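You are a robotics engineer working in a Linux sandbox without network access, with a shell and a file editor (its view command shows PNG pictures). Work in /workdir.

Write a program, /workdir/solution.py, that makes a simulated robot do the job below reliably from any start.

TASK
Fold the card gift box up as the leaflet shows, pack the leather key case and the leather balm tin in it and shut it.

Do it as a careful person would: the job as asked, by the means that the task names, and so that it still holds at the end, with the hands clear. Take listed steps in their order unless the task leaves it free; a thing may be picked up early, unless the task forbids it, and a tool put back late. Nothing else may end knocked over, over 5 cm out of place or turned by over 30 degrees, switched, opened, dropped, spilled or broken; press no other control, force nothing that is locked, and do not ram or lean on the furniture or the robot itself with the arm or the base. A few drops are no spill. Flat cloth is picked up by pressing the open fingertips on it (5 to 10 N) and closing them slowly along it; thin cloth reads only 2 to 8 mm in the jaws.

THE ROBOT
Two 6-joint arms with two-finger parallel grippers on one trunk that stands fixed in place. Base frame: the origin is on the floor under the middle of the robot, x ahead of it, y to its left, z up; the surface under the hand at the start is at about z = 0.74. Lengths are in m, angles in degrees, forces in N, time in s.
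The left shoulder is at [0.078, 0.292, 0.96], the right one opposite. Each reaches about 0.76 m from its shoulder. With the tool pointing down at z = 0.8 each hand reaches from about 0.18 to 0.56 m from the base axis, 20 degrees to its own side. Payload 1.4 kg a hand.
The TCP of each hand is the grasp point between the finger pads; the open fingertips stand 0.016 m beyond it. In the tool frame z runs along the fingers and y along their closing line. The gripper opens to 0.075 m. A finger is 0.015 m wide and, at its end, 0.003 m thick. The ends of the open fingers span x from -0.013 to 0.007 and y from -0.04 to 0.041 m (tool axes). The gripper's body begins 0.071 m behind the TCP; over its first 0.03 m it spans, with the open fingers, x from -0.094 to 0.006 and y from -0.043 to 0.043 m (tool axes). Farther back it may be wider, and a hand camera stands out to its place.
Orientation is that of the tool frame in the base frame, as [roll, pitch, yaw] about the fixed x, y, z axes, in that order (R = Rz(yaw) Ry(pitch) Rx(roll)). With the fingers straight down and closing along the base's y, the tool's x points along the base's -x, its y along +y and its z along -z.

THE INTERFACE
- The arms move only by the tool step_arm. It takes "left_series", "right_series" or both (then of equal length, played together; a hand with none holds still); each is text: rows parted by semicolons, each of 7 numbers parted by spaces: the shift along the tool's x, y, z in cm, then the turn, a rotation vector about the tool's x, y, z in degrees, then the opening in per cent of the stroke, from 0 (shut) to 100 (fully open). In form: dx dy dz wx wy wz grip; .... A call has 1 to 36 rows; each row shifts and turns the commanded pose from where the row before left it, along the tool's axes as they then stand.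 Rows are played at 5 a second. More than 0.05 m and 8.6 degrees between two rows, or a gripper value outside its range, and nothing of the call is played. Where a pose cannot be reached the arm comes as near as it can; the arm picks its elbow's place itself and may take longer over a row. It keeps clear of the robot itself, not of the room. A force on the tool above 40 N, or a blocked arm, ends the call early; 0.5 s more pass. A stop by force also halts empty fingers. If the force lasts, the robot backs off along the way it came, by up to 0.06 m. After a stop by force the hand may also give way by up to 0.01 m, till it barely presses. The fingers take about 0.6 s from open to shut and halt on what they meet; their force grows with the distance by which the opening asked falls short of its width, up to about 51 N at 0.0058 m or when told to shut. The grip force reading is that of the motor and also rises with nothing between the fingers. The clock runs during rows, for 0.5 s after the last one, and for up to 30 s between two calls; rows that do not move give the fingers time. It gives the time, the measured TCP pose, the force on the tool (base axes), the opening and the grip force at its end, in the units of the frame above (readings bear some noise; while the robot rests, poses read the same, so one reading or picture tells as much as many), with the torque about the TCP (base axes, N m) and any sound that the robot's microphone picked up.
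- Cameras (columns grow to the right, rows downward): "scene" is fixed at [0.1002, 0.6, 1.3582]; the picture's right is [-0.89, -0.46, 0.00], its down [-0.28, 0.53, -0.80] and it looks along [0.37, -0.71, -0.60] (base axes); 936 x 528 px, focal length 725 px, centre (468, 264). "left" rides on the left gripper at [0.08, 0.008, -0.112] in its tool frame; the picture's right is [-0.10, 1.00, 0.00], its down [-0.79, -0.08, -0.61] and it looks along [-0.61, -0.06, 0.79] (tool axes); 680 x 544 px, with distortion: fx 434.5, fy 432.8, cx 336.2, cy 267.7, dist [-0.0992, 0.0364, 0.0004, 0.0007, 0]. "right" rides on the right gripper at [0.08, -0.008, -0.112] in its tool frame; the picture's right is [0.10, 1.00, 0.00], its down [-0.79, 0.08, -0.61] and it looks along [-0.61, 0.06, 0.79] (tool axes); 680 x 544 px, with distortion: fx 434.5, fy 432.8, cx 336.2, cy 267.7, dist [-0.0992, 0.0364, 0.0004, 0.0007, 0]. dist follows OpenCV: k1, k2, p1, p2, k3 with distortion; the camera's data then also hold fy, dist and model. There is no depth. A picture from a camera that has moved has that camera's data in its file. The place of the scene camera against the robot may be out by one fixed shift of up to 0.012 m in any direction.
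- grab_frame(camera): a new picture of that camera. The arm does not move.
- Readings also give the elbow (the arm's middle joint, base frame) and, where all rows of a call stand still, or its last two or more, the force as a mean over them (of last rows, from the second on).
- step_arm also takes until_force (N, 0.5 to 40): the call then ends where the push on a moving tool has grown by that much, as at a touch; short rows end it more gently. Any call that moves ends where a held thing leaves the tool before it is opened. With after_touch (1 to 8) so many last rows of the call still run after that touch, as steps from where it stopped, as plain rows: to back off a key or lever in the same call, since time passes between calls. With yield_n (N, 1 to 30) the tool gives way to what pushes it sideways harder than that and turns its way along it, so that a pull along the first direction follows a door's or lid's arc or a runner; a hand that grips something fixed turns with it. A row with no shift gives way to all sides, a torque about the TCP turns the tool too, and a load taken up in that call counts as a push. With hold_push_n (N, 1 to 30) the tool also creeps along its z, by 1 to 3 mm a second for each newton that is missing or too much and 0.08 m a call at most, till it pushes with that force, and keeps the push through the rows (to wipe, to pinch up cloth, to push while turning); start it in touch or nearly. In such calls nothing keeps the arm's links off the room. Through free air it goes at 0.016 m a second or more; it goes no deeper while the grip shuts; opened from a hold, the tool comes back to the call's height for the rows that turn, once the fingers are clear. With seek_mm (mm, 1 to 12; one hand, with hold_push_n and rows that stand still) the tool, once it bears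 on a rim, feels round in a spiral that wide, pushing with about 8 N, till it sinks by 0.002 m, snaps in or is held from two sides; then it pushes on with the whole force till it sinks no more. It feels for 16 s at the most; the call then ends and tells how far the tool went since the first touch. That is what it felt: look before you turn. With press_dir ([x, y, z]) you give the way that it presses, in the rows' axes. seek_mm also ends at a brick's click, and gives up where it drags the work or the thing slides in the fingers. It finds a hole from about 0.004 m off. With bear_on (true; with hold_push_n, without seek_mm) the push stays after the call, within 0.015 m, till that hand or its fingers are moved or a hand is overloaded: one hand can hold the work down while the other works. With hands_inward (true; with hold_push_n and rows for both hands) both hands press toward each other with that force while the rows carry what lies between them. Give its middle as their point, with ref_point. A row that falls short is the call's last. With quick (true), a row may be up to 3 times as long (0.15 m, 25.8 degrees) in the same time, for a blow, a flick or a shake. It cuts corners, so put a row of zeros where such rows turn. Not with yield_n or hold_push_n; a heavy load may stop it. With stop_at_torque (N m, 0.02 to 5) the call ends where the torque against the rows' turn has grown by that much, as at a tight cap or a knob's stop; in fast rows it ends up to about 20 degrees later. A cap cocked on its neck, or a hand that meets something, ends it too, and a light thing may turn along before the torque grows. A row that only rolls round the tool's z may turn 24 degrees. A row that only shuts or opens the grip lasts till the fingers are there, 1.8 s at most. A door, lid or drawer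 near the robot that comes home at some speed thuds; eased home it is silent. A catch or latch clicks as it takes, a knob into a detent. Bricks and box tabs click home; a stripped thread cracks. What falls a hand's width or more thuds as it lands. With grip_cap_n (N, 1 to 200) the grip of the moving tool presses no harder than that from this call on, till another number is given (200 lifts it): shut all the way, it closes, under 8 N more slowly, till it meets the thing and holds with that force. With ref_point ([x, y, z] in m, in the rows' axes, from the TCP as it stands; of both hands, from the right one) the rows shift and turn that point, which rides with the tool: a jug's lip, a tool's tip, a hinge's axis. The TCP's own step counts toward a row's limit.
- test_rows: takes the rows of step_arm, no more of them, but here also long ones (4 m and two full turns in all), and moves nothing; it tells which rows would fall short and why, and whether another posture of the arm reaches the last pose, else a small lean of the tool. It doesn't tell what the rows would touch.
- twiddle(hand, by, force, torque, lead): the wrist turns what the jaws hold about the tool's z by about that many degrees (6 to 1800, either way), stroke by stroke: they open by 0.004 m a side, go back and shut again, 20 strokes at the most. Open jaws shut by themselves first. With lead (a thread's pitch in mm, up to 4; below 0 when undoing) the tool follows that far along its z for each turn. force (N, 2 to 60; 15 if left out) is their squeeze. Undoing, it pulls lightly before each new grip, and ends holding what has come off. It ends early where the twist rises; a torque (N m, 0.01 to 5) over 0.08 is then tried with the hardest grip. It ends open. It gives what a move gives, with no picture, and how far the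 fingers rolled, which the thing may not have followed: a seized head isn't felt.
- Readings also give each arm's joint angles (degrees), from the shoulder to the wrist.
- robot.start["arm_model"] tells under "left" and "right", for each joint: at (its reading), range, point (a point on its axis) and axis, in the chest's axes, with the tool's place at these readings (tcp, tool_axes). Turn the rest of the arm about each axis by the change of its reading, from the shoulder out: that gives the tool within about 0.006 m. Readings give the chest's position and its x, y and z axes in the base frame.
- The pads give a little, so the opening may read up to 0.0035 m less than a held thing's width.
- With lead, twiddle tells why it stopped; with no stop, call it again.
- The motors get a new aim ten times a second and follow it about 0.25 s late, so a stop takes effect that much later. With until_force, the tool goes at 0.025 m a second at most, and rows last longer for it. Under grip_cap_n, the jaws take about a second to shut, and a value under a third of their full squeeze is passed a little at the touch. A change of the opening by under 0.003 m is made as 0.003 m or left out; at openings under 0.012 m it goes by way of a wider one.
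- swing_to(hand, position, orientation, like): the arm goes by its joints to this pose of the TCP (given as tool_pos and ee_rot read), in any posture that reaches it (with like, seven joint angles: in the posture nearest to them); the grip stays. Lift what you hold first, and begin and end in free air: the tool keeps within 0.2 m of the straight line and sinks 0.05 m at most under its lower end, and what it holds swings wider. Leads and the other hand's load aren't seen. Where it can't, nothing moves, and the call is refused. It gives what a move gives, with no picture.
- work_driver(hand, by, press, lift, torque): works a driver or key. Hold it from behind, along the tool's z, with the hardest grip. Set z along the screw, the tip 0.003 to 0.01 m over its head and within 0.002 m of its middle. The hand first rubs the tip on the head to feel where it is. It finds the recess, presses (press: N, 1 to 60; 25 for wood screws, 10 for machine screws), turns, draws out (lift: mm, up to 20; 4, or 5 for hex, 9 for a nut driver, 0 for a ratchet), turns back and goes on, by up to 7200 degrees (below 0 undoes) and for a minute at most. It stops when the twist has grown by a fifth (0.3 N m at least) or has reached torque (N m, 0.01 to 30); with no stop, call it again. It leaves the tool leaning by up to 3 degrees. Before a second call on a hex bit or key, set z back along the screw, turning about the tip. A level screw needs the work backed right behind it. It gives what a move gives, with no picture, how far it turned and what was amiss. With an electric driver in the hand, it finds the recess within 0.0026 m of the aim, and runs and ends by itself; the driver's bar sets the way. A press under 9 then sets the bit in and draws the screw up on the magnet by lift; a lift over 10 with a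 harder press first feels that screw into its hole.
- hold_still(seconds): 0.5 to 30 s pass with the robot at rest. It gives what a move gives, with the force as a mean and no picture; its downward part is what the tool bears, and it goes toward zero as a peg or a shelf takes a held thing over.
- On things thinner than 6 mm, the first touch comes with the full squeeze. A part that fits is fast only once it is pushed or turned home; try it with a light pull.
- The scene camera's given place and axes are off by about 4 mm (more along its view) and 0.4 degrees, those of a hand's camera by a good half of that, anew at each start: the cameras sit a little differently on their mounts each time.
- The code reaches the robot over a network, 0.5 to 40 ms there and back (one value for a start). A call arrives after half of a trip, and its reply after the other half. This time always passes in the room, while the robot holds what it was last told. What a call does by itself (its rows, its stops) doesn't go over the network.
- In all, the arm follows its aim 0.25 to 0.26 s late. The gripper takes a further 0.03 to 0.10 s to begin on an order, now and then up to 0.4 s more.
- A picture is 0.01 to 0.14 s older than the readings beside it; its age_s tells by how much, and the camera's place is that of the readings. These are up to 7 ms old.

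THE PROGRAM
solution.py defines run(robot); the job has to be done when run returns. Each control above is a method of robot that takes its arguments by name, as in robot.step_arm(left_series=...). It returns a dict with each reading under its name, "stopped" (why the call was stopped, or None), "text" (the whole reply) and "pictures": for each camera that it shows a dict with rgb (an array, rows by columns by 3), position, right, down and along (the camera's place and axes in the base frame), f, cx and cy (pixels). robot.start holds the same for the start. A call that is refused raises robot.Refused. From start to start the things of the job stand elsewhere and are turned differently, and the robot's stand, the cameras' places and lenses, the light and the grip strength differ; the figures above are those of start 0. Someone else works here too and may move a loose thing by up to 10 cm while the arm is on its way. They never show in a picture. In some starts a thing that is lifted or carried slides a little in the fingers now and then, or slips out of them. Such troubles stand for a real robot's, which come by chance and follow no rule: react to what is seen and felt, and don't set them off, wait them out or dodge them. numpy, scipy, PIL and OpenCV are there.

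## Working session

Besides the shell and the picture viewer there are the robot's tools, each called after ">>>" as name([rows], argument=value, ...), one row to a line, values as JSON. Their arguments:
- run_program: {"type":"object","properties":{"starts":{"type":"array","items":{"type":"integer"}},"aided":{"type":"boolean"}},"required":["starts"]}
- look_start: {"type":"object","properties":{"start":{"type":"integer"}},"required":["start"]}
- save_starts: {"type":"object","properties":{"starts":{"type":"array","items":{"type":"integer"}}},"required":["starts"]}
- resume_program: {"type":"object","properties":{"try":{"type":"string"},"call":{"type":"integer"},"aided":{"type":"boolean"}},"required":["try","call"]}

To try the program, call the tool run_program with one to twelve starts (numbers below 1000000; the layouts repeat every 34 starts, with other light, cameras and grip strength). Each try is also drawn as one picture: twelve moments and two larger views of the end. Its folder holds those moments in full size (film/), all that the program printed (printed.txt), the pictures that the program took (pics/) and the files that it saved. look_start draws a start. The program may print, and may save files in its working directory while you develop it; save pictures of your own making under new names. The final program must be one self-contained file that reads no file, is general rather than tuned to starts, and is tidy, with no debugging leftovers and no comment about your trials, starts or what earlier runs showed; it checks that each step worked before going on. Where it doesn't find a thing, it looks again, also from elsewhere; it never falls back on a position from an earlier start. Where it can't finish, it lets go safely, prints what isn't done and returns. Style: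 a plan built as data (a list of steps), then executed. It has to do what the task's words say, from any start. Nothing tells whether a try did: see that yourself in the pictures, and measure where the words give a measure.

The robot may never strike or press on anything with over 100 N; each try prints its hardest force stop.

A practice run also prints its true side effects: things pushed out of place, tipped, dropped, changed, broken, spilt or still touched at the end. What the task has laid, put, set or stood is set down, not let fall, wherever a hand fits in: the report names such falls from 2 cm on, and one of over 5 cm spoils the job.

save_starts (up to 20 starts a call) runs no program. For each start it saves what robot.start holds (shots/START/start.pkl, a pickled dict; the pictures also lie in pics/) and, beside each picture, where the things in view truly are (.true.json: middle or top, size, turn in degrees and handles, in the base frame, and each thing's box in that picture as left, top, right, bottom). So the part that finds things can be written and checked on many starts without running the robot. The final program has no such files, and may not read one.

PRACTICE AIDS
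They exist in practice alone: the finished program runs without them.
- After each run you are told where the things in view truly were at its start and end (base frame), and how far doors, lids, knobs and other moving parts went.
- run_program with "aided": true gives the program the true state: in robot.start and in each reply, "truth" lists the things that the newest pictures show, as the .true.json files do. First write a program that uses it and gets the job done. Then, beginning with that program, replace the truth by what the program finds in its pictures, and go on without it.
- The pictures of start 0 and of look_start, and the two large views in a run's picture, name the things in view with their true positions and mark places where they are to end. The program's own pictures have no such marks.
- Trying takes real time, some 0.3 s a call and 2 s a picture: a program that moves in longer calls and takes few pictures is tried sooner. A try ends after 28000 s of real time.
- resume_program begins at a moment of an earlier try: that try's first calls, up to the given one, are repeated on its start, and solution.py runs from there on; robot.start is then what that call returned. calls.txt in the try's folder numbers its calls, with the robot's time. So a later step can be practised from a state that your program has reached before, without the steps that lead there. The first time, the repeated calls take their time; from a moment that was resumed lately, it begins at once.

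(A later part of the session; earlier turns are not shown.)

View /workdir/tmp/ov0.png

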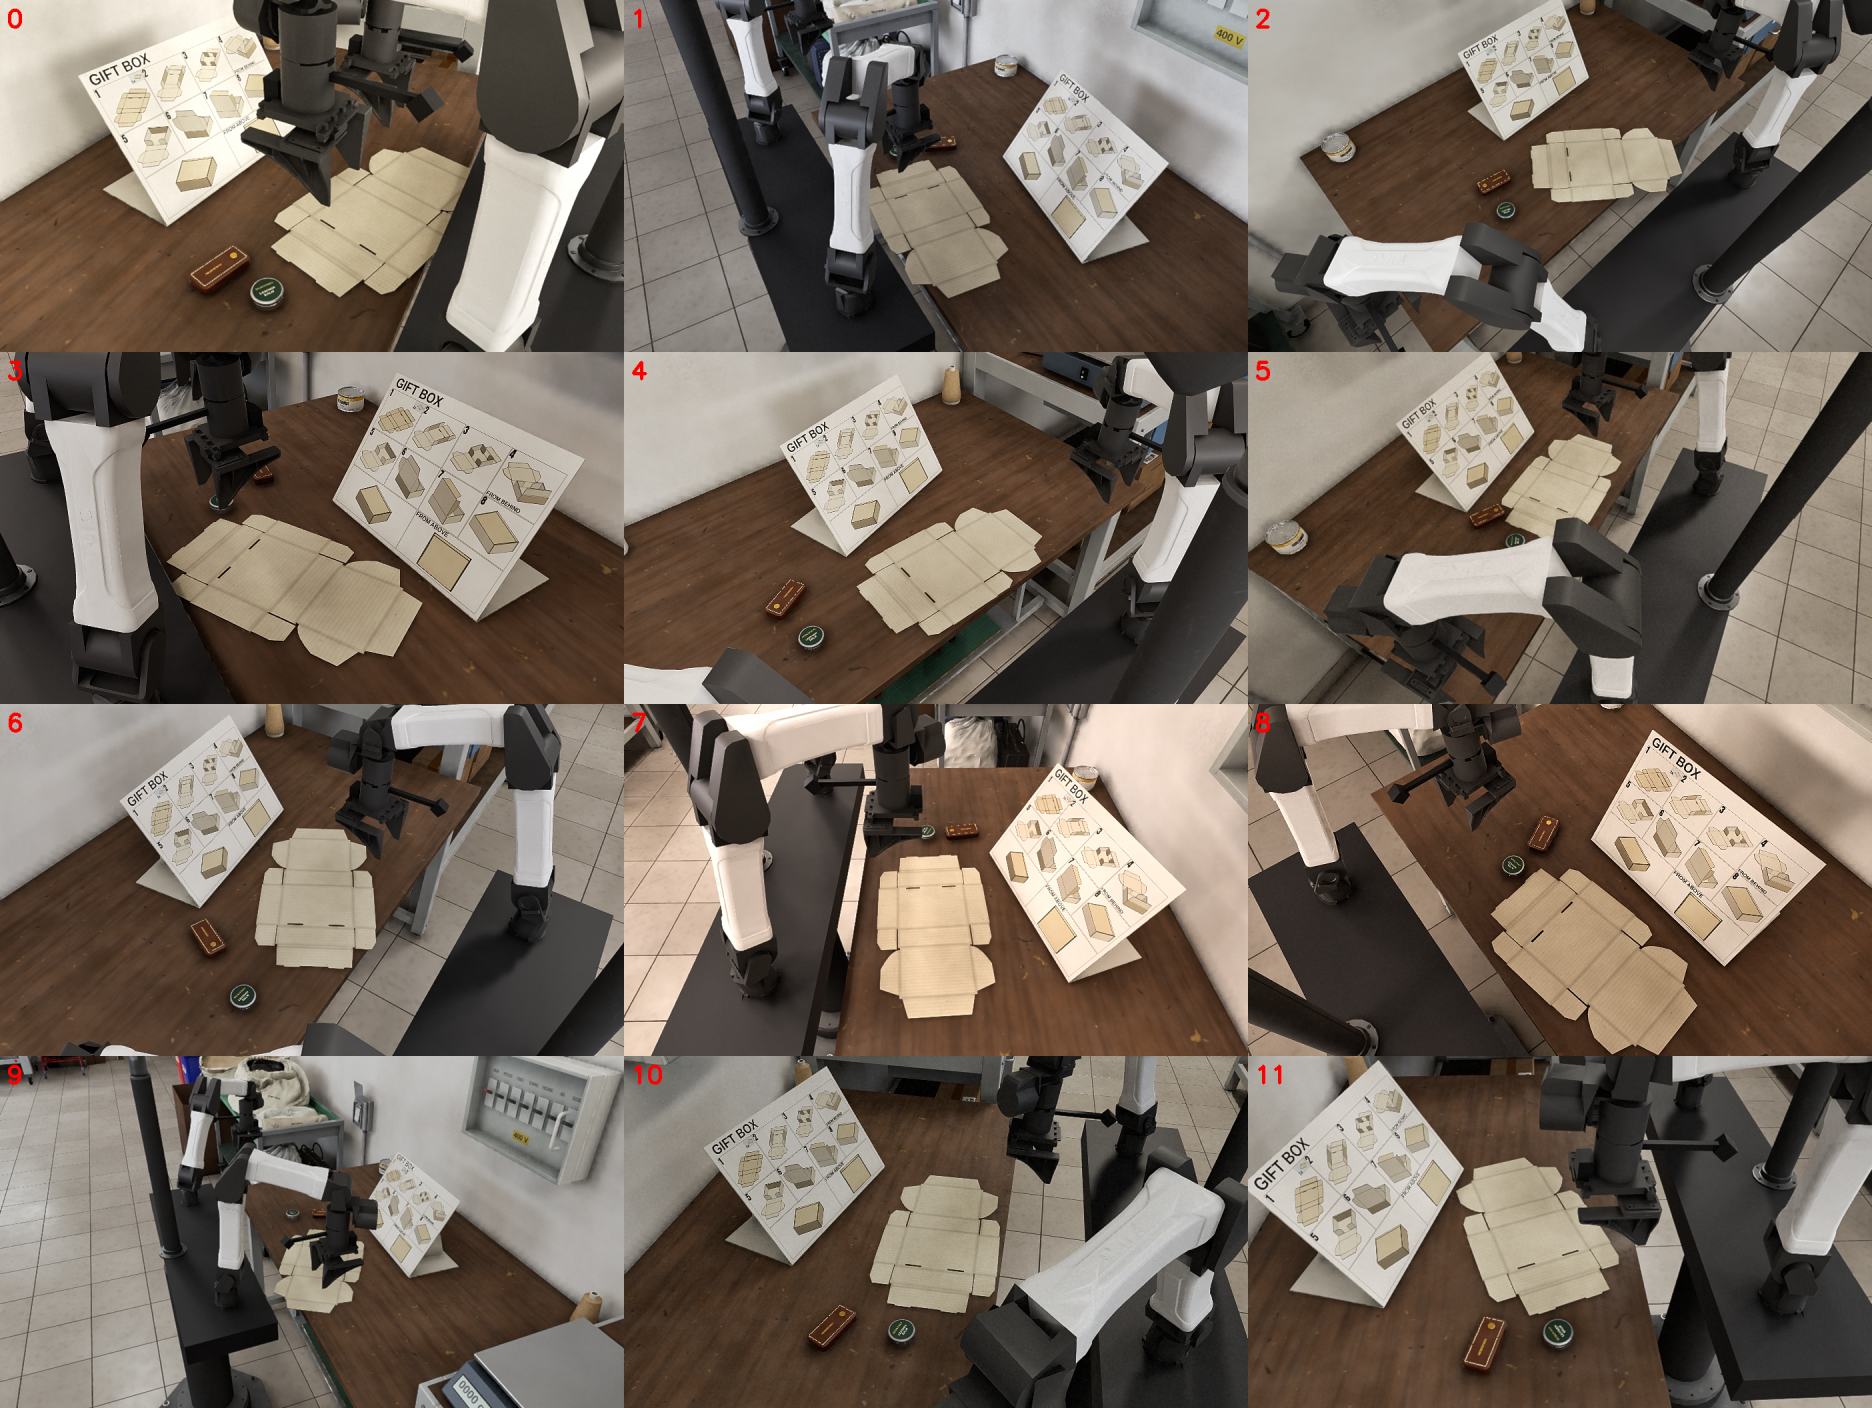

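View /workdir/tmp/ov1.png

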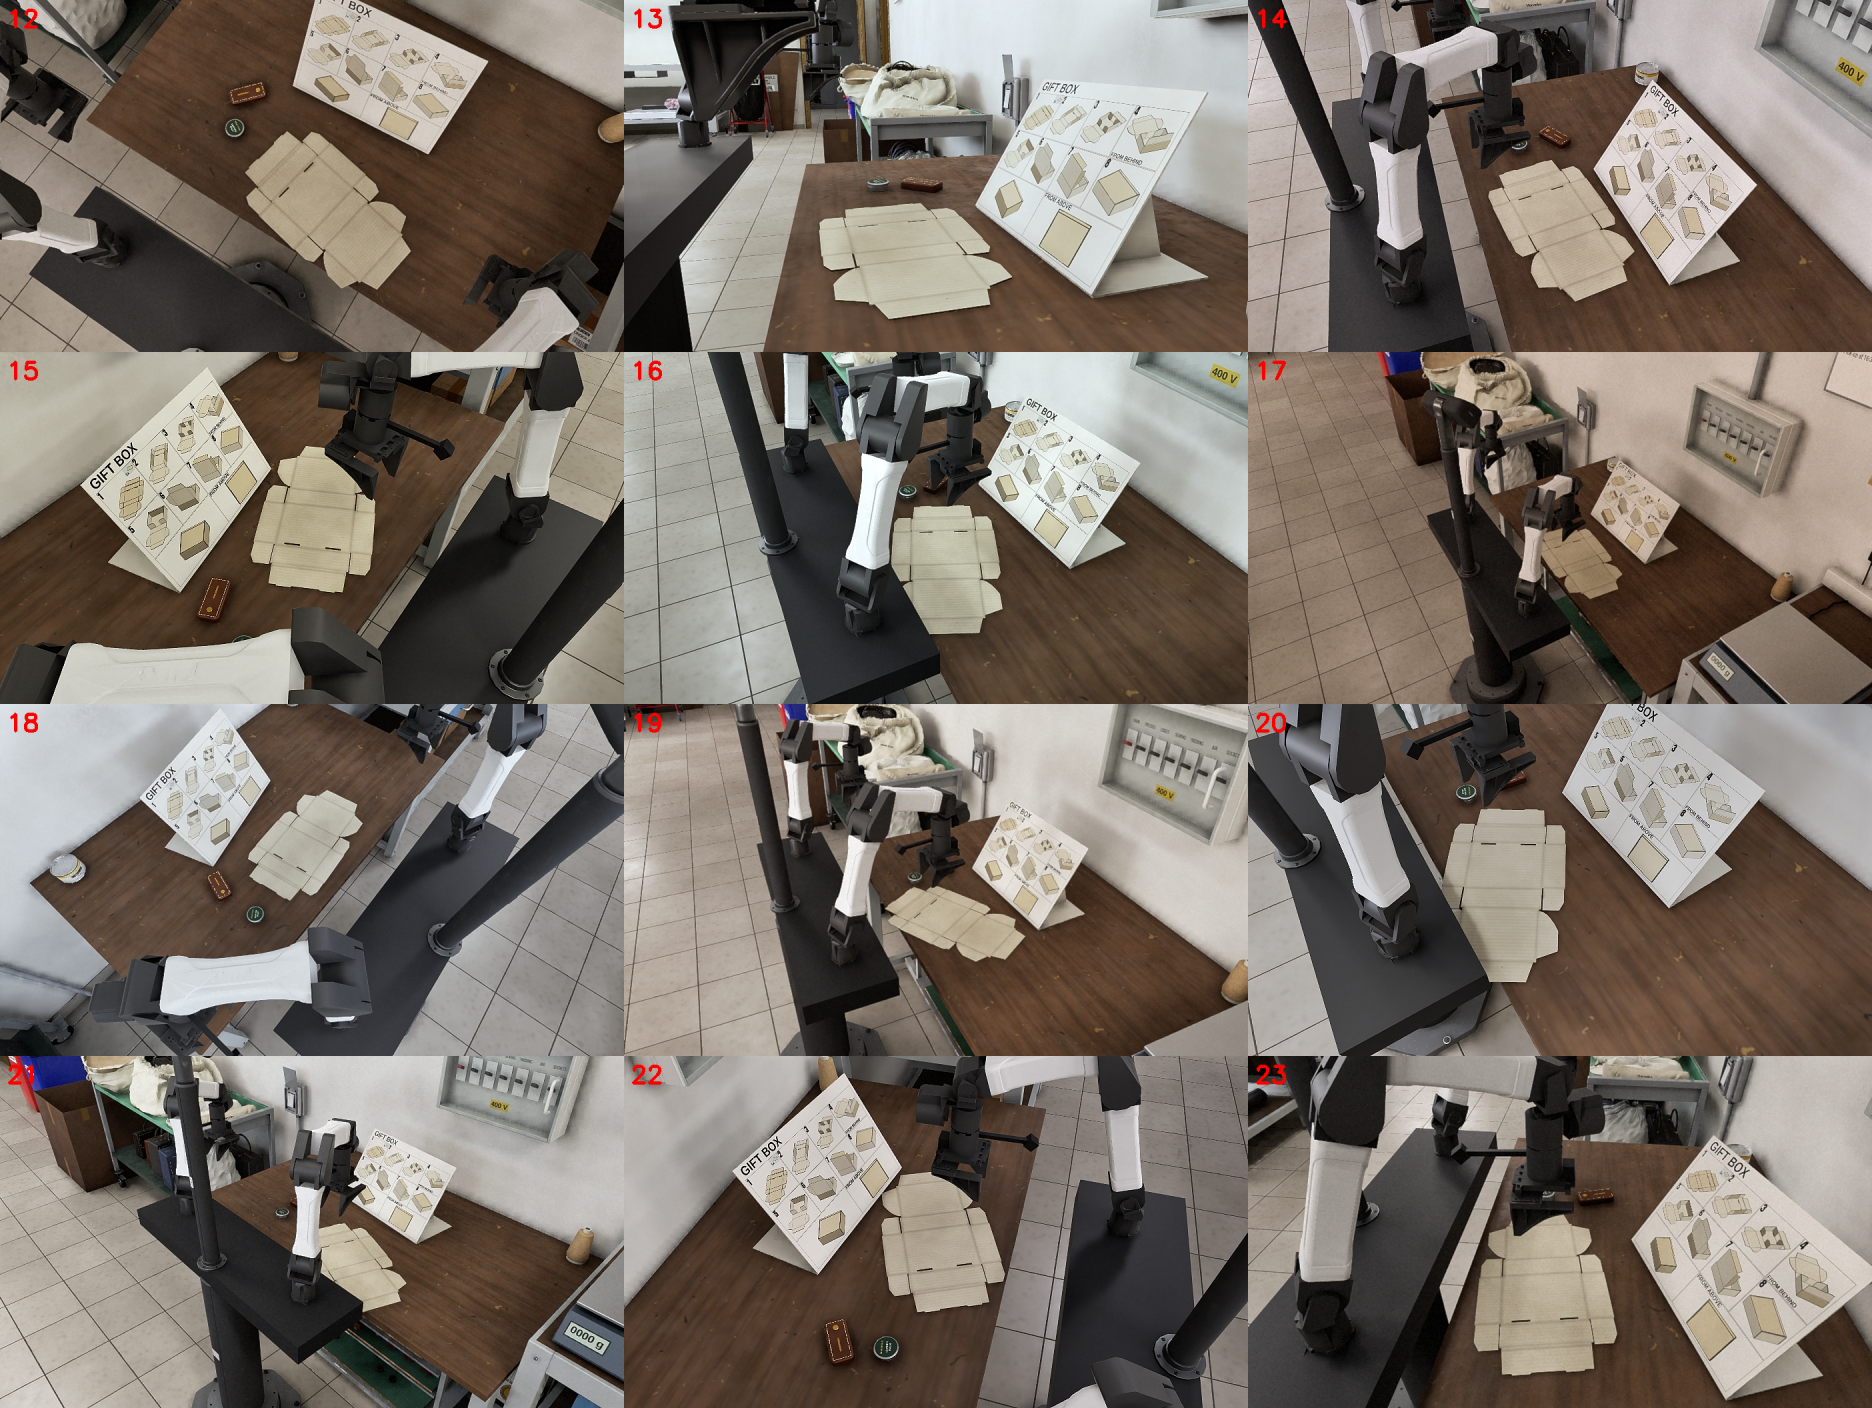

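View /workdir/tmp/ov2.png

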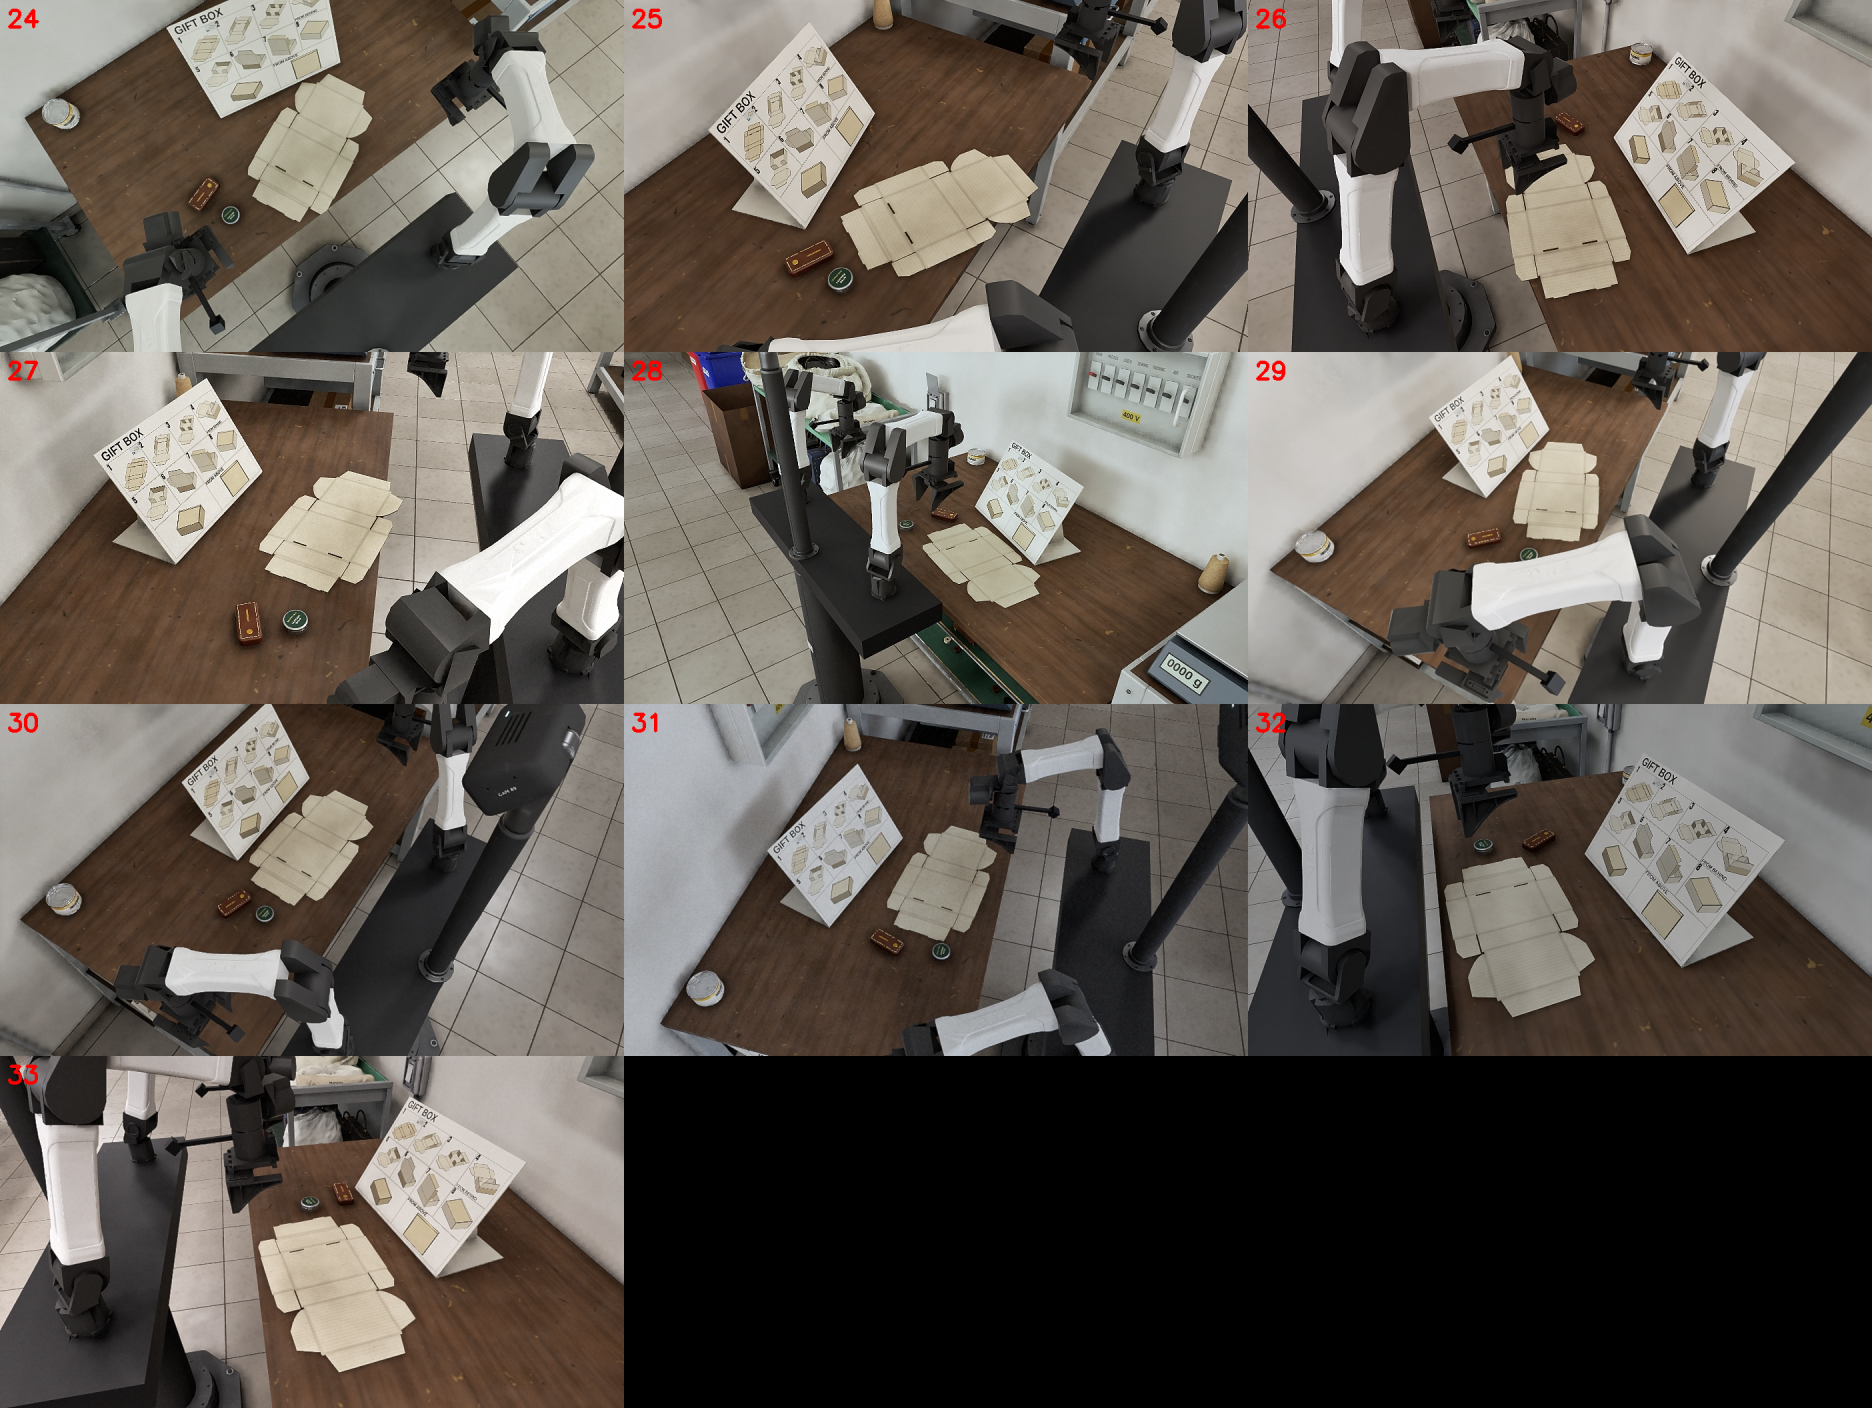

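```bash
cd /workdir; cat > tmp/leaf.py <<'E'
import pickle,json,numpy as np,cv2
s=pickle.load(open('shots/3/start.pkl','rb'))
im=s['pictures']['scene']['rgb'][:,:,::-1]
src=np.float32([[397*1.5,(373-352)*1.5],[585*1.5,(458-352)*1.5],[474*1.5,(620-352)*1.5],[333*1.5,(497-352)*1.5]])
H=cv2.getPerspectiveTransform(src,np.float32([[0,0],[1400,0],[1400,1100],[0,1100]]))
cv2.imwrite('tmp/leaf.png',cv2.warpPerspective(im,H,(1400,1100),flags=cv2.INTER_CUBIC))
E
python3 tmp/leaf.py; python3 - <<'E'
import json,numpy as np
for i in [0,7,23]:
    T={}
    for c in ['scene','left','right']:
        for t in json.load(open(f'/workdir/shots/{i}/pics/000_{c}.true.json'))['things']: T[t['name']]=t
    b=T['card gift box'];c=np.array(b['centre']);a=np.radians(b['yaw'])
    R=np.array([[np.cos(a),np.sin(a),0],[-np.sin(a),np.cos(a),0],[0,0,1]])
    print(i)
    for n,t in T.items():
        if 'pivot' in t: print(n[14:].ljust(18),np.round(R@(t['centre']-c)*1000),np.round(R@(t['pivot']-c)*1000),np.round(R@t['axis'],1),[np.round(R@(h-c)*1000) for h in t.get('handles',[])],t['shut_open'])
        elif 'top' in t: print(n,np.round(R@(t['top']-c)*1000))
E
```

```text
0
card gift box inside [-1.  2.  2.]
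back wall          [ 0. 93.  0.] [ 1. 67.  0.] [ 1. -0.  0.] [] [90.0, 0.0]
left back ear      [-112.   93.    0.] [-112.   65.    0.] [ 1. -0.  0.] [array([-101.,  114.,    0.])] [90.0, 0.0]
lid                [  2. 179.   0.] [  1. 118.   0.] [ 1. -0.  0.] [] [90.0, 0.0]
left side          [-113.    1.    0.] [-87.   1.   0.] [0. 1. 0.] [] [90.0, 0.0]
right back ear     [112.  91.   0.] [113.  63.   0.] [ 1. -0.  0.] [array([108., 113.,   0.])] [90.0, 0.0]
right side         [113.  -1.   0.] [86. -0.  0.] [-0. -1.  0.] [] [90.0, 0.0]
left lid wing      [-99. 183.   0.] [-81. 180.   0.] [0. 1. 0.] [array([-115.,  196.,    0.])] [90.0, 0.0]
front wall         [ -1. -92.   0.] [ -1. -67.   0.] [-1.  0.  0.] [] [90.0, 0.0]
right lid wing     [102. 181.   0.] [ 83. 179.   0.] [-0. -1.  0.] [array([118., 194.,   0.])] [90.0, 0.0]
wall top           [  -1. -121.    0.] [  -1. -118.    0.] [-1.  0.  0.] [] [90.0, 0.0]
left front ear     [-113.  -92.    0.] [-113.  -63.    0.] [-1.  0.  0.] [array([-102., -115.,    0.])] [90.0, 0.0]
lid flap           [  2. 262.   0.] [  2. 241.   0.] [ 1. -0.  0.] [array([  2., 276.,   0.])] [90.0, 0.0]
7
card gift box inside [0. 2. 2.]
right side         [112.   0.   0.] [86. -1.  0.] [-0. -1.  0.] [] [90.0, 0.0]
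right back ear     [112.  91.   0.] [112.  63.   0.] [ 1. -0.  0.] [array([108., 113.,   0.])] [90.0, 0.0]
right front ear    [111. -93.   0.] [113. -63.   0.] [-1.  0.  0.] [array([ 107., -116.,    0.])] [90.0, 0.0]
back wall          [-0. 92.  0.] [-0. 67.  0.] [ 1. -0.  0.] [] [90.0, 0.0]
right lid wing     [101. 182.   0.] [ 82. 179.   0.] [-0. -1.  0.] [array([117., 194.,   0.])] [90.0, 0.0]
front wall         [ -1. -92.   0.] [ -0. -66.   0.] [-1.  0.  0.] [] [90.0, 0.0]
lid                [  0. 179.   0.] [  0. 118.   0.] [ 1. -0.  0.] [] [90.0, 0.0]
wall top           [  -0. -121.    0.] [  -0. -117.    0.] [-1.  0.  0.] [] [90.0, 0.0]
inner wall         [  -1. -149.    0.] [  -0. -124.    0.] [-1.  0.  0.] [array([  -1., -166.,    0.])] [90.0, 0.0]
left side          [-112.   -0.    0.] [-87.   1.   0.] [0. 1. 0.] [] [90.0, 0.0]
left back ear      [-112.   92.    0.] [-113.   63.    0.] [ 1. -0.  0.] [array([-102.,  114.,    0.])] [90.0, 0.0]
lid flap           [  1. 261.   0.] [  1. 240.   0.] [ 1. -0.  0.] [array([  0., 275.,   0.])] [90.0, 0.0]
23
card gift box inside [0. 2. 2.]
left side          [-112.   -0.    0.] [-86.  -1.   0.] [-0.  1.  0.] [] [90.0, 0.0]
back wall          [-1. 92.  0.] [-1. 67.  0.] [1. 0. 0.] [] [90.0, 0.0]
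front wall         [  1. -92.   0.] [  1. -67.   0.] [-1. -0.  0.] [] [90.0, 0.0]
left back ear      [-113.   91.    0.] [-114.   63.    0.] [1. 0. 0.] [array([-103.,  113.,    0.])] [90.0, 0.0]
left front ear     [-111.  -94.    0.] [-112.  -64.    0.] [-1. -0.  0.] [array([-101., -116.,    0.])] [90.0, 0.0]
wall top           [   1. -122.    0.] [   1. -118.    0.] [-1. -0.  0.] [] [90.0, 0.0]
right side         [112.   0.   0.] [86.  1.  0.] [ 0. -1.  0.] [] [90.0, 0.0]
inner wall         [   1. -150.    0.] [   1. -125.    0.] [-1. -0.  0.] [array([   1., -166.,    0.])] [90.0, 0.0]
right back ear     [111.  93.   0.] [112.  64.   0.] [1. 0. 0.] [array([107., 115.,   0.])] [90.0, 0.0]
lid                [ -1. 179.   0.] [ -1. 118.   0.] [1. 0. 0.] [] [90.0, 0.0]
right front ear    [113. -92.   0.] [114. -63.   0.] [-1. -0.  0.] [array([ 108., -114.,    0.])] [90.0, 0.0]
left lid wing      [-102.  181.    0.] [-83. 179.   0.] [-0.  1.  0.] [array([-118.,  194.,    0.])] [90.0, 0.0]
```

View /workdir/tmp/leaf.png

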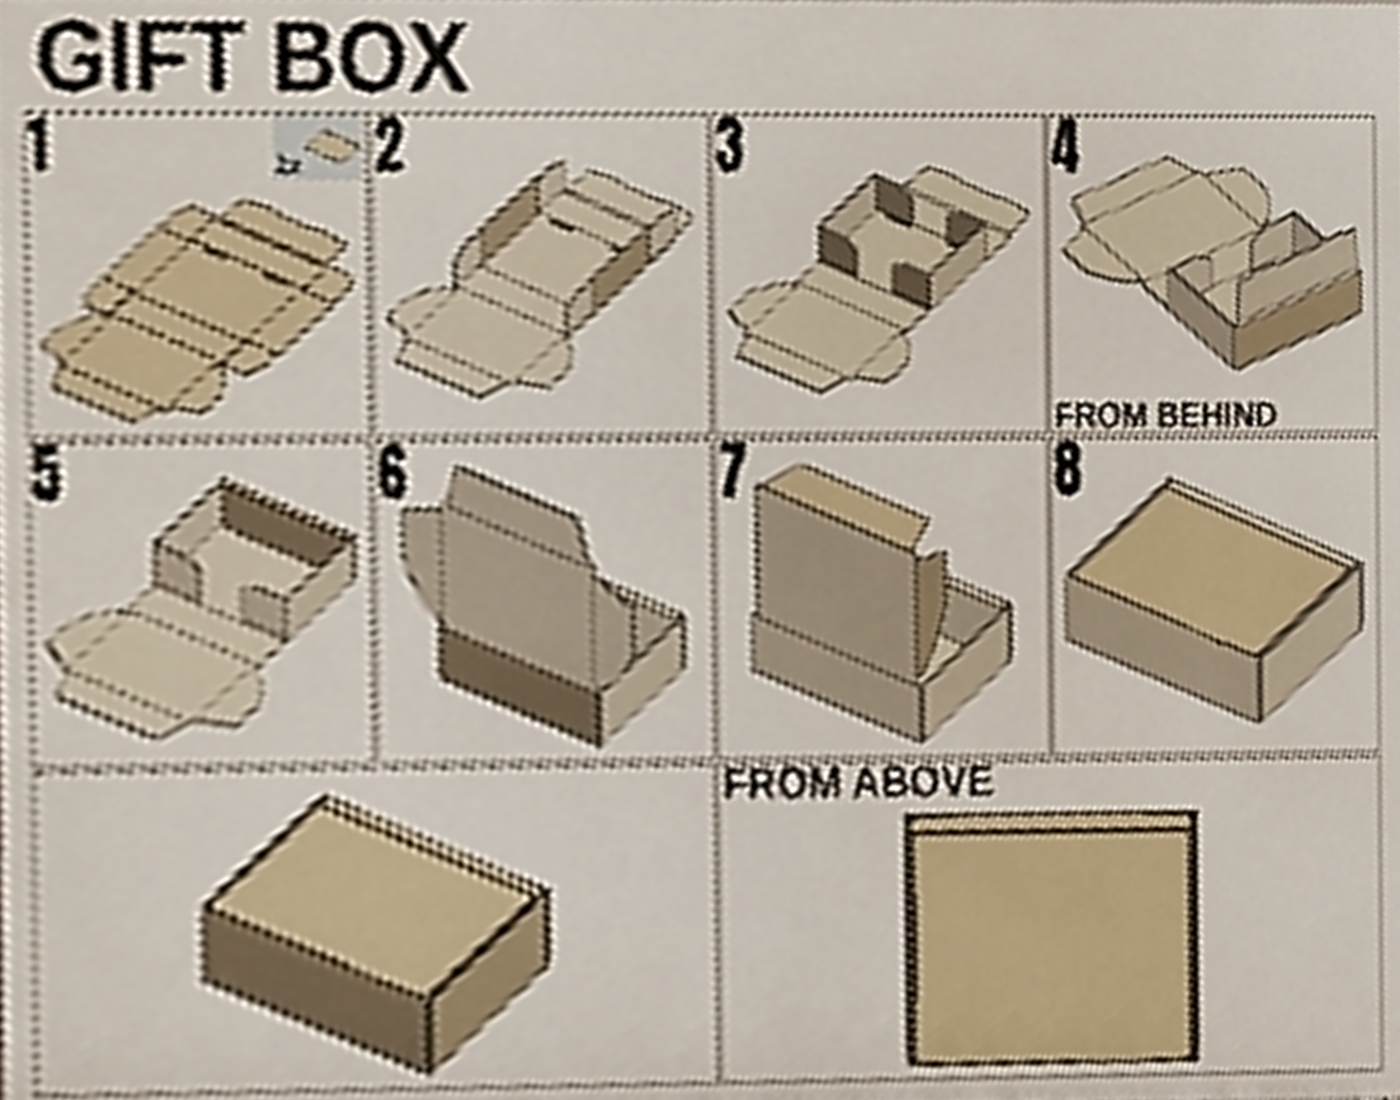

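```bash
cd /workdir; mkdir -p dev; cat > dev/lib0.py <<'E'
import time, pickle
import numpy as np, cv2
from scipy.spatial.transform import Rotation as Rot
np.set_printoptions(precision=4, suppress=True, linewidth=160)
def T_of(p, R):
    T=np.eye(4); T[:3,:3]=R; T[:3,3]=p; return T
def read_pose(r, s):
    return T_of(r[s+'_tool_pos'], Rot.from_euler('xyz', r[s+'_ee_rot'], degrees=True).as_matrix())
def rows_between(A,B,g,step=0.03,turn=7.0,n=None):
    d=np.linalg.norm(B[:3,3]-A[:3,3]); rv=Rot.from_matrix(A[:3,:3].T@B[:3,:3]).as_rotvec()
    n=n or max(1,int(np.ceil(max(d/step,np.degrees(np.linalg.norm(rv))/turn))))
    out=[];P=A
    for i in range(1,n+1):
        Q=T_of(A[:3,3]+(B[:3,3]-A[:3,3])*i/n, A[:3,:3]@Rot.from_rotvec(rv*i/n).as_matrix())
        D=np.linalg.inv(P)@Q
        out.append(list(D[:3,3]*100)+list(np.degrees(Rot.from_matrix(D[:3,:3]).as_rotvec()))+[g]); P=Q
    return out
def txt(rows): return '; '.join(' '.join('%.4f'%v for v in r) for r in rows)
DOWN=np.diag([-1.,1,-1])
def Rz(a): return Rot.from_euler('z',a,degrees=True).as_matrix()
def Ry(a): return Rot.from_euler('y',a,degrees=True).as_matrix()
def Rx(a): return Rot.from_euler('x',a,degrees=True).as_matrix()
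E
cat > dev/e1.py <<'E'
def run(robot):
    print([a for a in dir(robot) if not a.startswith('_')])
    r=robot.start
    cmd={s:read_pose(r,s) for s in ('left','right')}
    def go(s,T,g=100,**k):
        t0=time.time()
        r=robot.step_arm(**{s+'_series':txt(rows_between(cmd[s],T,g))},**k)
        cmd[s]=T
        P=read_pose(r,s)
        print(s,'t',r['t'],'real %.1f'%(time.time()-t0),'err',(P[:3,3]-T[:3,3])*1000,np.degrees(Rot.from_matrix(P[:3,:3]@T[:3,:3].T).as_rotvec()),r[s+'_ft_force'],list(r['pictures']),r['stopped'])
        return r
    r=go('right',T_of([0.33,-0.2,0.98],DOWN))
    print(r['text']); print(r.keys()); print(r['truth'])
    for i in range(4): r=go('right',cmd['right'])
    r=go('right',T_of([0.38,-0.1,0.95],Ry(25)@DOWN))
    t0=time.time();r=robot.grab_frame(camera='right');print('grab',time.time()-t0, r.keys(), r['text'])
    r=go('right',T_of([0.38,-0.2,0.95],Ry(25)@DOWN))
    r=robot.grab_frame(camera='right')
    r=go('right',T_of([0.38,-0.1,0.85],DOWN),0)
    r=robot.grab_frame(camera='right')
    r=go('left',T_of([0.38,0.1,0.85],Rx(-40)@Rz(-90)@DOWN),100)
    r=robot.grab_frame(camera='left')
    r=robot.grab_frame(camera='scene')
    for k in range(3):
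        r=go('right',T_of([0.38,-0.1,0.85-0.002*(k+1)],DOWN),0)
    for k in range(6):
        r=go('right',T_of([0.38+0.002*(k+1),-0.1,0.844],DOWN),0)
    for k in range(6):
        r=go('right',T_of([0.392,-0.1+0.002*(k+1),0.844],DOWN),0)
    print(robot.test_rows(right_series='0 0 -5 0 0 0 0; 0 0 0 0 0 170 0')['text'])
    print(robot.hold_still(seconds=0.5)['text'])
E
cat dev/lib0.py dev/e1.py > solution.py
```

```text
(no output)
```

>>> run_program(starts=[7], aided=true)

```text
start 7: the program ran to its end; ended at 25 s after 31 calls; force stops 0; side effects: none; picture: runs/003_start7/film.png
truly, at the start (base frame, m): card gift box middle [0.377, -0.043, 0.741], turned -177.0 degrees; leather key case middle [0.469, 0.227, 0.75], turned -172.0 degrees; card gift box inside top [0.377, -0.045, 0.743], turned -177.0 degrees; leather balm tin middle [0.362, 0.222, 0.75], turned -115.0 degrees; card gift box right side middle [0.265, -0.049, 0.741], turned to -0.0 degrees (shut 90.0, open 0.0); card gift box right back ear middle [0.27, -0.14, 0.741], turned to 0.0 degrees (shut 90.0, open 0.0); card gift box right front ear middle [0.261, 0.044, 0.741], turned to -0.0 degrees (shut 90.0, open 0.0); card gift box back wall middle [0.382, -0.135, 0.741], turned to -0.0 degrees (shut 90.0, open 0.0); card gift box right lid wing middle [0.286, -0.23, 0.741], turned to 0.0 degrees (shut 90.0, open 0.0); card gift box front wall middle [0.373, 0.049, 0.741], turned to -0.0 degrees (shut 90.0, open 0.0); card gift box lid middle [0.386, -0.222, 0.741], turned to -0.0 degrees (shut 90.0, open 0.0); card gift box wall top middle [0.371, 0.078, 0.741], turned to -0.0 degrees (shut 90.0, open 0.0); card gift box inner wall middle [0.37, 0.106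, 0.741], turned to -0.0 degrees (shut 90.0, open 0.0); card gift box left side middle [0.489, -0.037, 0.741], turned to -0.0 degrees (shut 90.0, open 0.0); card gift box left back ear middle [0.494, -0.129, 0.741], turned to 0.0 degrees (shut 90.0, open 0.0); card gift box lid flap middle [0.39, -0.304, 0.741], turned to 0.0 degrees (shut 90.0, open 0.0)
truly, at the end (base frame, m): card gift box middle [0.377, -0.043, 0.741], turned -177.0 degrees; card gift box inside top [0.377, -0.045, 0.743], turned -177.0 degrees; card gift box inner wall middle [0.37, 0.106, 0.741], turned to -0.0 degrees (shut 90.0, open 0.0); card gift box wall top middle [0.371, 0.078, 0.741], turned to -0.0 degrees (shut 90.0, open 0.0); card gift box front wall middle [0.373, 0.049, 0.741], turned to -0.0 degrees (shut 90.0, open 0.0); card gift box back wall middle [0.382, -0.135, 0.741], turned to -0.0 degrees (shut 90.0, open 0.0); card gift box lid middle [0.386, -0.222, 0.741], turned to -0.0 degrees (shut 90.0, open 0.0); card gift box left front ear middle [0.484, 0.055, 0.741], turned to -0.0 degrees (shut 90.0, open 0.0); card gift box left back ear middle [0.494, -0.129, 0.741], turned to 0.0 degrees (shut 90.0, open 0.0); card gift box right back ear middle [0.27, -0.14, 0.741], turned to 0.0 degrees (shut 90.0, open 0.0); card gift box left lid wing middle [0.487, -0.22, 0.741], turned to 0.0 degrees (shut 90.0, open 0.0); card gift box right front ear middle [0.261, 0.044, 0.741], turned to -0.0 degrees (shut 90.0, open 0.0); card gift box right lid wing middle [0.286, -0.23, 0.741], turned to 0.0 degrees (shut 90.0, open 0.0); card gift box left side middle [0.489, -0.037, 0.741], turned to -0.0 degrees (shut 90.0, open 0.0); card gift box lid flap middle [0.39, -0.304, 0.741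], turned to 0.0 degrees (shut 90.0, open 0.0); card gift box right side middle [0.265, -0.049, 0.741], turned to -0.0 degrees (shut 90.0, open 0.0)
truly, parts that move: card gift box right side turns from 90 (shut) to 0 (open) degrees: -0 at the start, -0 to -0 on the way, -0 at the end; card gift box right back ear turns from 90 (shut) to 0 (open) degrees: 0 at the start, 0 to 0 on the way, 0 at the end; card gift box right front ear turns from 90 (shut) to 0 (open) degrees: -0 at the start, -0 to -0 on the way, -0 at the end; card gift box back wall turns from 90 (shut) to 0 (open) degrees: -0 at the start, -0 to -0 on the way, -0 at the end; card gift box right lid wing turns from 90 (shut) to 0 (open) degrees: 0 at the start, 0 to 0 on the way, 0 at the end; card gift box front wall turns from 90 (shut) to 0 (open) degrees: -0 at the start, -0 to -0 on the way, -0 at the end; card gift box lid turns from 90 (shut) to 0 (open) degrees: -0 at the start, -0 to -0 on the way, -0 at the end; card gift box wall top turns from 90 (shut) to 0 (open) degrees: -0 at the start, -0 to -0 on the way, -0 at the end
0.4] [0.3984 0.3094 0.344 ] [-5.9, 1.6, 0.2] [] None
right t 13.1 real 1.2 err [ -2.  -55.8  21.2] [  0.1869 -13.9002  -0.0752] [-0.8, -0.9, 0.9] [] None
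right t 13.8 real 1.2 err [ -2.3 -55.6  21.4] [  0.2864 -13.9002  -0.0631] [0.2, 0.1, 1.5] [] None
right t 14.6 real 0.9 err [ -1.1 -55.3  22.1] [  0.3856 -14.2003  -0.0499] [-0.2, -0.7, 1.3] [] None
right t 15.3 real 1.1 err [ -3.5 -55.7  19.7] [  0.187  -13.8002  -0.0754] [-2.2, -0.4, 0.1] [] None
right t 16.0 real 1.5 err [ -2.9 -55.1  20.4] [  0.2743 -13.9005  -0.1626] [-4.4, -1.8, -0.6] [] None
right t 16.8 real 1.5 err [ -3.4 -53.7  20.6] [  0.2863 -14.0002  -0.0628] [-6.6, -3.6, -0.6] [] None
right t 17.5 real 1.2 err [ -2.8 -54.1  21.1] [  0.2739 -14.1005  -0.1621] [-2.4, -1.6, -0.3] [] None
right t 18.3 real 2.2 err [ -3.  -54.   21.7] [  0.2862 -14.1002  -0.0626] [-1.9, -0.6, 0.0] [] None
right t 19.0 real 1.4 err [ -2.9 -53.5  22. ] [  0.2739 -14.1005  -0.1621] [-2.9, 0.2, 0.2] [] None
right t 19.8 real 1.2 err [ -3.2 -54.   21.9] [  0.199  -14.       0.0244] [-2.2, -1.3, 0.4] [] None
right t 20.5 real 1.4 err [ -2.6 -55.   22.4] [  0.2863 -14.0002  -0.0628] [-1.7, -1.6, -0.9] [] None
right t 21.3 real 1.2 err [ -2.9 -55.3  22.2] [  0.2863 -14.0002  -0.0628] [-0.8, -1.2, 0.2] [] None
right t 22.0 real 1.0 err [ -3.3 -55.7  21.8] [  0.2863 -14.0002  -0.0628] [-2.0, -1.4, -0.7] [] None
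right t 22.8 real 1.0 err [ -3.  -56.   22.3] [  0.2985 -13.9      0.0364] [-2.0, -1.4, 0.2] [] None
right t 23.5 real 1.8 err [ -3.3 -55.9  22.2] [  0.2985 -14.       0.0367] [-6.4, -4.3, -0.8] [] None
right hand would fall short: row 2 (row 2: joint 6 at its end (1 is at the shoulder); short by 0.001 m and 74.0 degrees; no clear posture reaches the last pose from here)
t: 24.6
left_tool_pos: [0.3796, 0.1019, 0.8506]
left_ee_rot: [-179.7, 39.6, 90.6]
left_ft_force: [-2.4, 1.1, 0.7]
left_mean force: [-2.15, 0.73, 0.44]
left_moment: [0.02, 0.01, 0.04]
left_finger_gap: 0.075
left_grip_force: 0.0
left_joint angles: [21.5, 19.2, 0.0, 116.1, 27.8, 53.6, -62.4]
left_elbow: [0.1591, 0.261, 1.209]
right_tool_pos: [0.3888, -0.1439, 0.866]
right_ee_rot: [179.7, 13.9, 180.0]
right_ft_force: [-1.3, -1.7, -0.3]
right_mean force: [-2.09, -1.27, -0.5]
right_moment: [0.02, -0.02, 0.04]
right_finger_gap: 0.0
right_grip_force: 42.5
right_joint angles: [25.1, 21.4, 0.0, 104.6, 41.2, 95.6, 24.5]
right_elbow: [0.165, -0.251, 1.2059]
chest position: [-0.0001, 0.0001, 0.96]
chest axes: [[1.0, 0.0, 0.0], [0.0, 1.0, 0.0], [0.0, 0.0, 1.0]]
```

```bash
cd /workdir; ls -R runs/003_start7 | head -60; cut -c1-400 runs/003_start7/printed.txt | head -50; cut -c1-200 runs/003_start7/calls.txt | head -20
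```

```text
runs/003_start7:
calls.txt
film
film.png
pics
printed.txt
solution.py

runs/003_start7/film:
00_0s.png
01_6s.png
02_6s.png
03_12s.png
04_12s.png
05_12s.png
06_12s.png
07_18s.png
08_18s.png
09_23s.png
10_23s.png
11_25s.png

runs/003_start7/pics:
000_left.json
000_left.png
000_right.json
000_right.png
000_scene.json
000_scene.png
008_right.json
008_right.png
010_right.json
010_right.png
012_right.json
012_right.png
015_left.json
015_left.png
016_scene.json
016_scene.png
['Refused', 'start']
right t 1.7 real 2.7 err [ 0.8 -0.5  1.3] [ 0.2003 -0.3998  0.1007] [-4.5, 0.5, -1.4] [] None
t: 1.7
left_tool_pos: [0.2335, 0.4918, 0.9895]
left_ee_rot: [179.3, 0.0, -180.0]
left_ft_force: [-0.2, 0.7, -0.4]
left_moment: [-0.04, -0.03, 0.0]
left_finger_gap: 0.075
left_grip_force: 0.0
left_joint angles: [-41.1, 3.5, 0.0, 98.8, 77.2, 90.6, -41.1]
left_elbow: [0.0869, 0.324, 1.2239]
right_tool_pos: [0.3308, -0.2005, 0.9813]
right_ee_rot: [179.8, 0.4, -179.9]
right_ft_force: [-4.5, 0.5, -1.4]
right_moment: [-0.03, -0.05, -0.06]
right_finger_gap: 0.075
right_grip_force: 0.1
right_joint angles: [17.5, 12.3, 0.0, 90.6, 76.7, 89.9, 17.4]
right_elbow: [0.1331, -0.277, 1.218]
right joints allow a turn about the tool's z of: [100.0, -140.0]
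chest position: [-0.0001, 0.0001, 0.96]
chest axes: [[1.0, 0.0, 0.0], [0.0, 1.0, 0.0], [0.0, 0.0, 1.0]]
dict_keys(['stopped', 'text', 't', 'left_tool_pos', 'left_ee_rot', 'left_ft_force', 'left_moment', 'left_finger_gap', 'left_grip_force', 'left_joint angles', 'left_elbow', 'right_tool_pos', 'right_ee_rot', 'right_ft_force', 'right_moment', 'right_finger_gap', 'right_grip_force', 'right_joint angles', 'right_elbow', "right joints allow a turn about the tool's z of", 'chest position', 'chest axes', 
[{'name': 'card gift box', 'centre': [0.377, -0.043, 0.741], 'size': [0.173, 0.133, 0.003], 'yaw': -177.0, 'tilt': 0, 'foot_top_z': [0.74, 0.743]}, {'name': 'leather key case', 'centre': [0.469, 0.227, 0.75], 'size': [0.1, 0.048, 0.02], 'yaw': -172.0, 'tilt': 0, 'foot_top_z': [0.74, 0.76]}, {'name': 'card gift box inside', 'top': [0.377, -0.045, 0.743], 'size': [0.146, 0.096], 'yaw': -177.0}, {'na
right t 2.4 real 1.2 err [ 0.8 -0.7  0.6] [ 0.1002 -0.1999  0.1002] [-0.7, 0.4, -0.2] [] None
right t 3.2 real 1.2 err [ 0.8 -0.7  0.6] [ 0.1002 -0.1999  0.1002] [-1.2, 0.3, 0.1] [] None
right t 3.9 real 1.2 err [ 0.8 -0.7  0.6] [ 0.1002 -0.1999  0.1002] [-2.0, 0.1, 0.8] [] None
right t 4.7 real 1.1 err [ 0.8 -0.7  0.6] [ 0.1002 -0.1999  0.1002] [-0.2, -0.1, 0.1] [] None
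right t 5.6 real 1.6 err [-25.7 -56.   14.2] [  0.4088 -14.9992   0.0782] [-6.6, -2.9, -3.3] [] None
grab 2.45979642868042 dict_keys(['stopped', 'text', 'taken', 'truth', 'pictures']) taken
right t 7.0 real 2.0 err [-27.8 -54.3  13.6] [  0.1904 -13.5     -0.0628] [4.0, 0.9, 1.9] [] None
right t 8.6 real 2.5 err [ -1.5 -57.9  20.3] [ -0.0118 -13.5     -0.0995] [2.4, -0.1, 1.6] [] None
left t 12.2 real 5.9 err [-0.7  2.2  0.4] [0.3984 0.3094 0.344 ] [-5.9, 1.6, 0.2] [] None
right t 13.1 real 1.2 err [ -2.  -55.8  21.2] [  0.1869 -13.9002  -0.0752] [-0.8, -0.9, 0.9] [] None
right t 13.8 real 1.2 err [ -2.3 -55.6  21.4] [  0.2864 -13.9002  -0.0631] [0.2, 0.1, 1.5] [] None
right t 14.6 real 0.9 err [ -1.1 -55.3  22.1] [  0.3856 -14.2003  -0.0499] [-0.2, -0.7, 1.3] [] None
right t 15.3 real 1.1 err [ -3.5 -55.7  19.7] [  0.187  -13.8002  -0.0754] [-2.2, -0.4, 0.1] [] None
right t 16.0 real 1.5 err [ -2.9 -55.1  20.4] [  0.2743 -13.9005  -0.1626] [-4.4, -1.8, -0.6] [] None
right t 16.8 real 1.5 err [ -3.4 -53.7  20.6] [  0.2863 -14.0002  -0.0628] [-6.6, -3.6, -0.6] [] None
right t 17.5 real 1.2 err [ -2.8 -54.1  21.1] [  0.2739 -14.1005  -0.1621] [-2.4, -1.6, -0.3] [] None
right t 18.3 real 2.2 err [ -3.  -54.   21.7] [  0.2862 -14.1002  -0.0626] [-1.9, -0.6, 0.0] [] None
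right t 19.0 real 1.4 err [ -2.9 -53.5  22. ] [  0.2739 -14.1005  -0.1621] [-2.9, 0.2, 0.2] [] None
right t 19.8 real 1.2 err [ -3.2 -54.   21.9] [  0.199  -14.       0.0244] [-2.2, -1.3, 0.4] [] None
right t 20.5 real 1.4 err [ -2.6 -55.   22.4] [  0.2863 -14.0002  -0.0628] [-1.7, -1.6, -0.9] [] None
right t 21.3 real 1.2 err [ -2.9 -55.3  22.2] [  0.2863 -14.0002  -0.0628] [-0.8, -1.2, 0.2] [] None
right t 22.0 real 1.0 err [ -3.3 -55.7  21.8] [  0.2863 -14.0002  -0.0628] [-2.0, -1.4, -0.7] [] None
right t 22.8 real 1.0 err [ -3.  -56.   22.3] [  0.2985 -13.9      0.0364] [-2.0, -1.4, 0.2] [] None
right t 23.5 real 1.8 err [ -3.3 -55.9  22.2] [  0.2985 -14.       0.0367] [-6.4, -4.3, -0.8] [] None
right hand would fall short: row 2 (row 2: joint 6 at its end (1 is at the shoulder); short by 0.001 m and 74.0 degrees; no clear posture reaches the last pose from here)
t: 24.6
1 1.7 s step_arm
2 2.4 s step_arm
3 3.2 s step_arm
4 3.9 s step_arm
5 4.7 s step_arm
6 5.6 s step_arm
7 5.7 s grab_frame
8 7.0 s step_arm
9 7.0 s grab_frame
10 8.6 s step_arm
11 8.6 s grab_frame
12 12.2 s step_arm
13 12.2 s grab_frame
14 12.3 s grab_frame
15 13.1 s step_arm
16 13.8 s step_arm
17 14.6 s step_arm
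18 15.3 s step_arm
19 16.0 s step_arm
20 16.8 s step_arm
```

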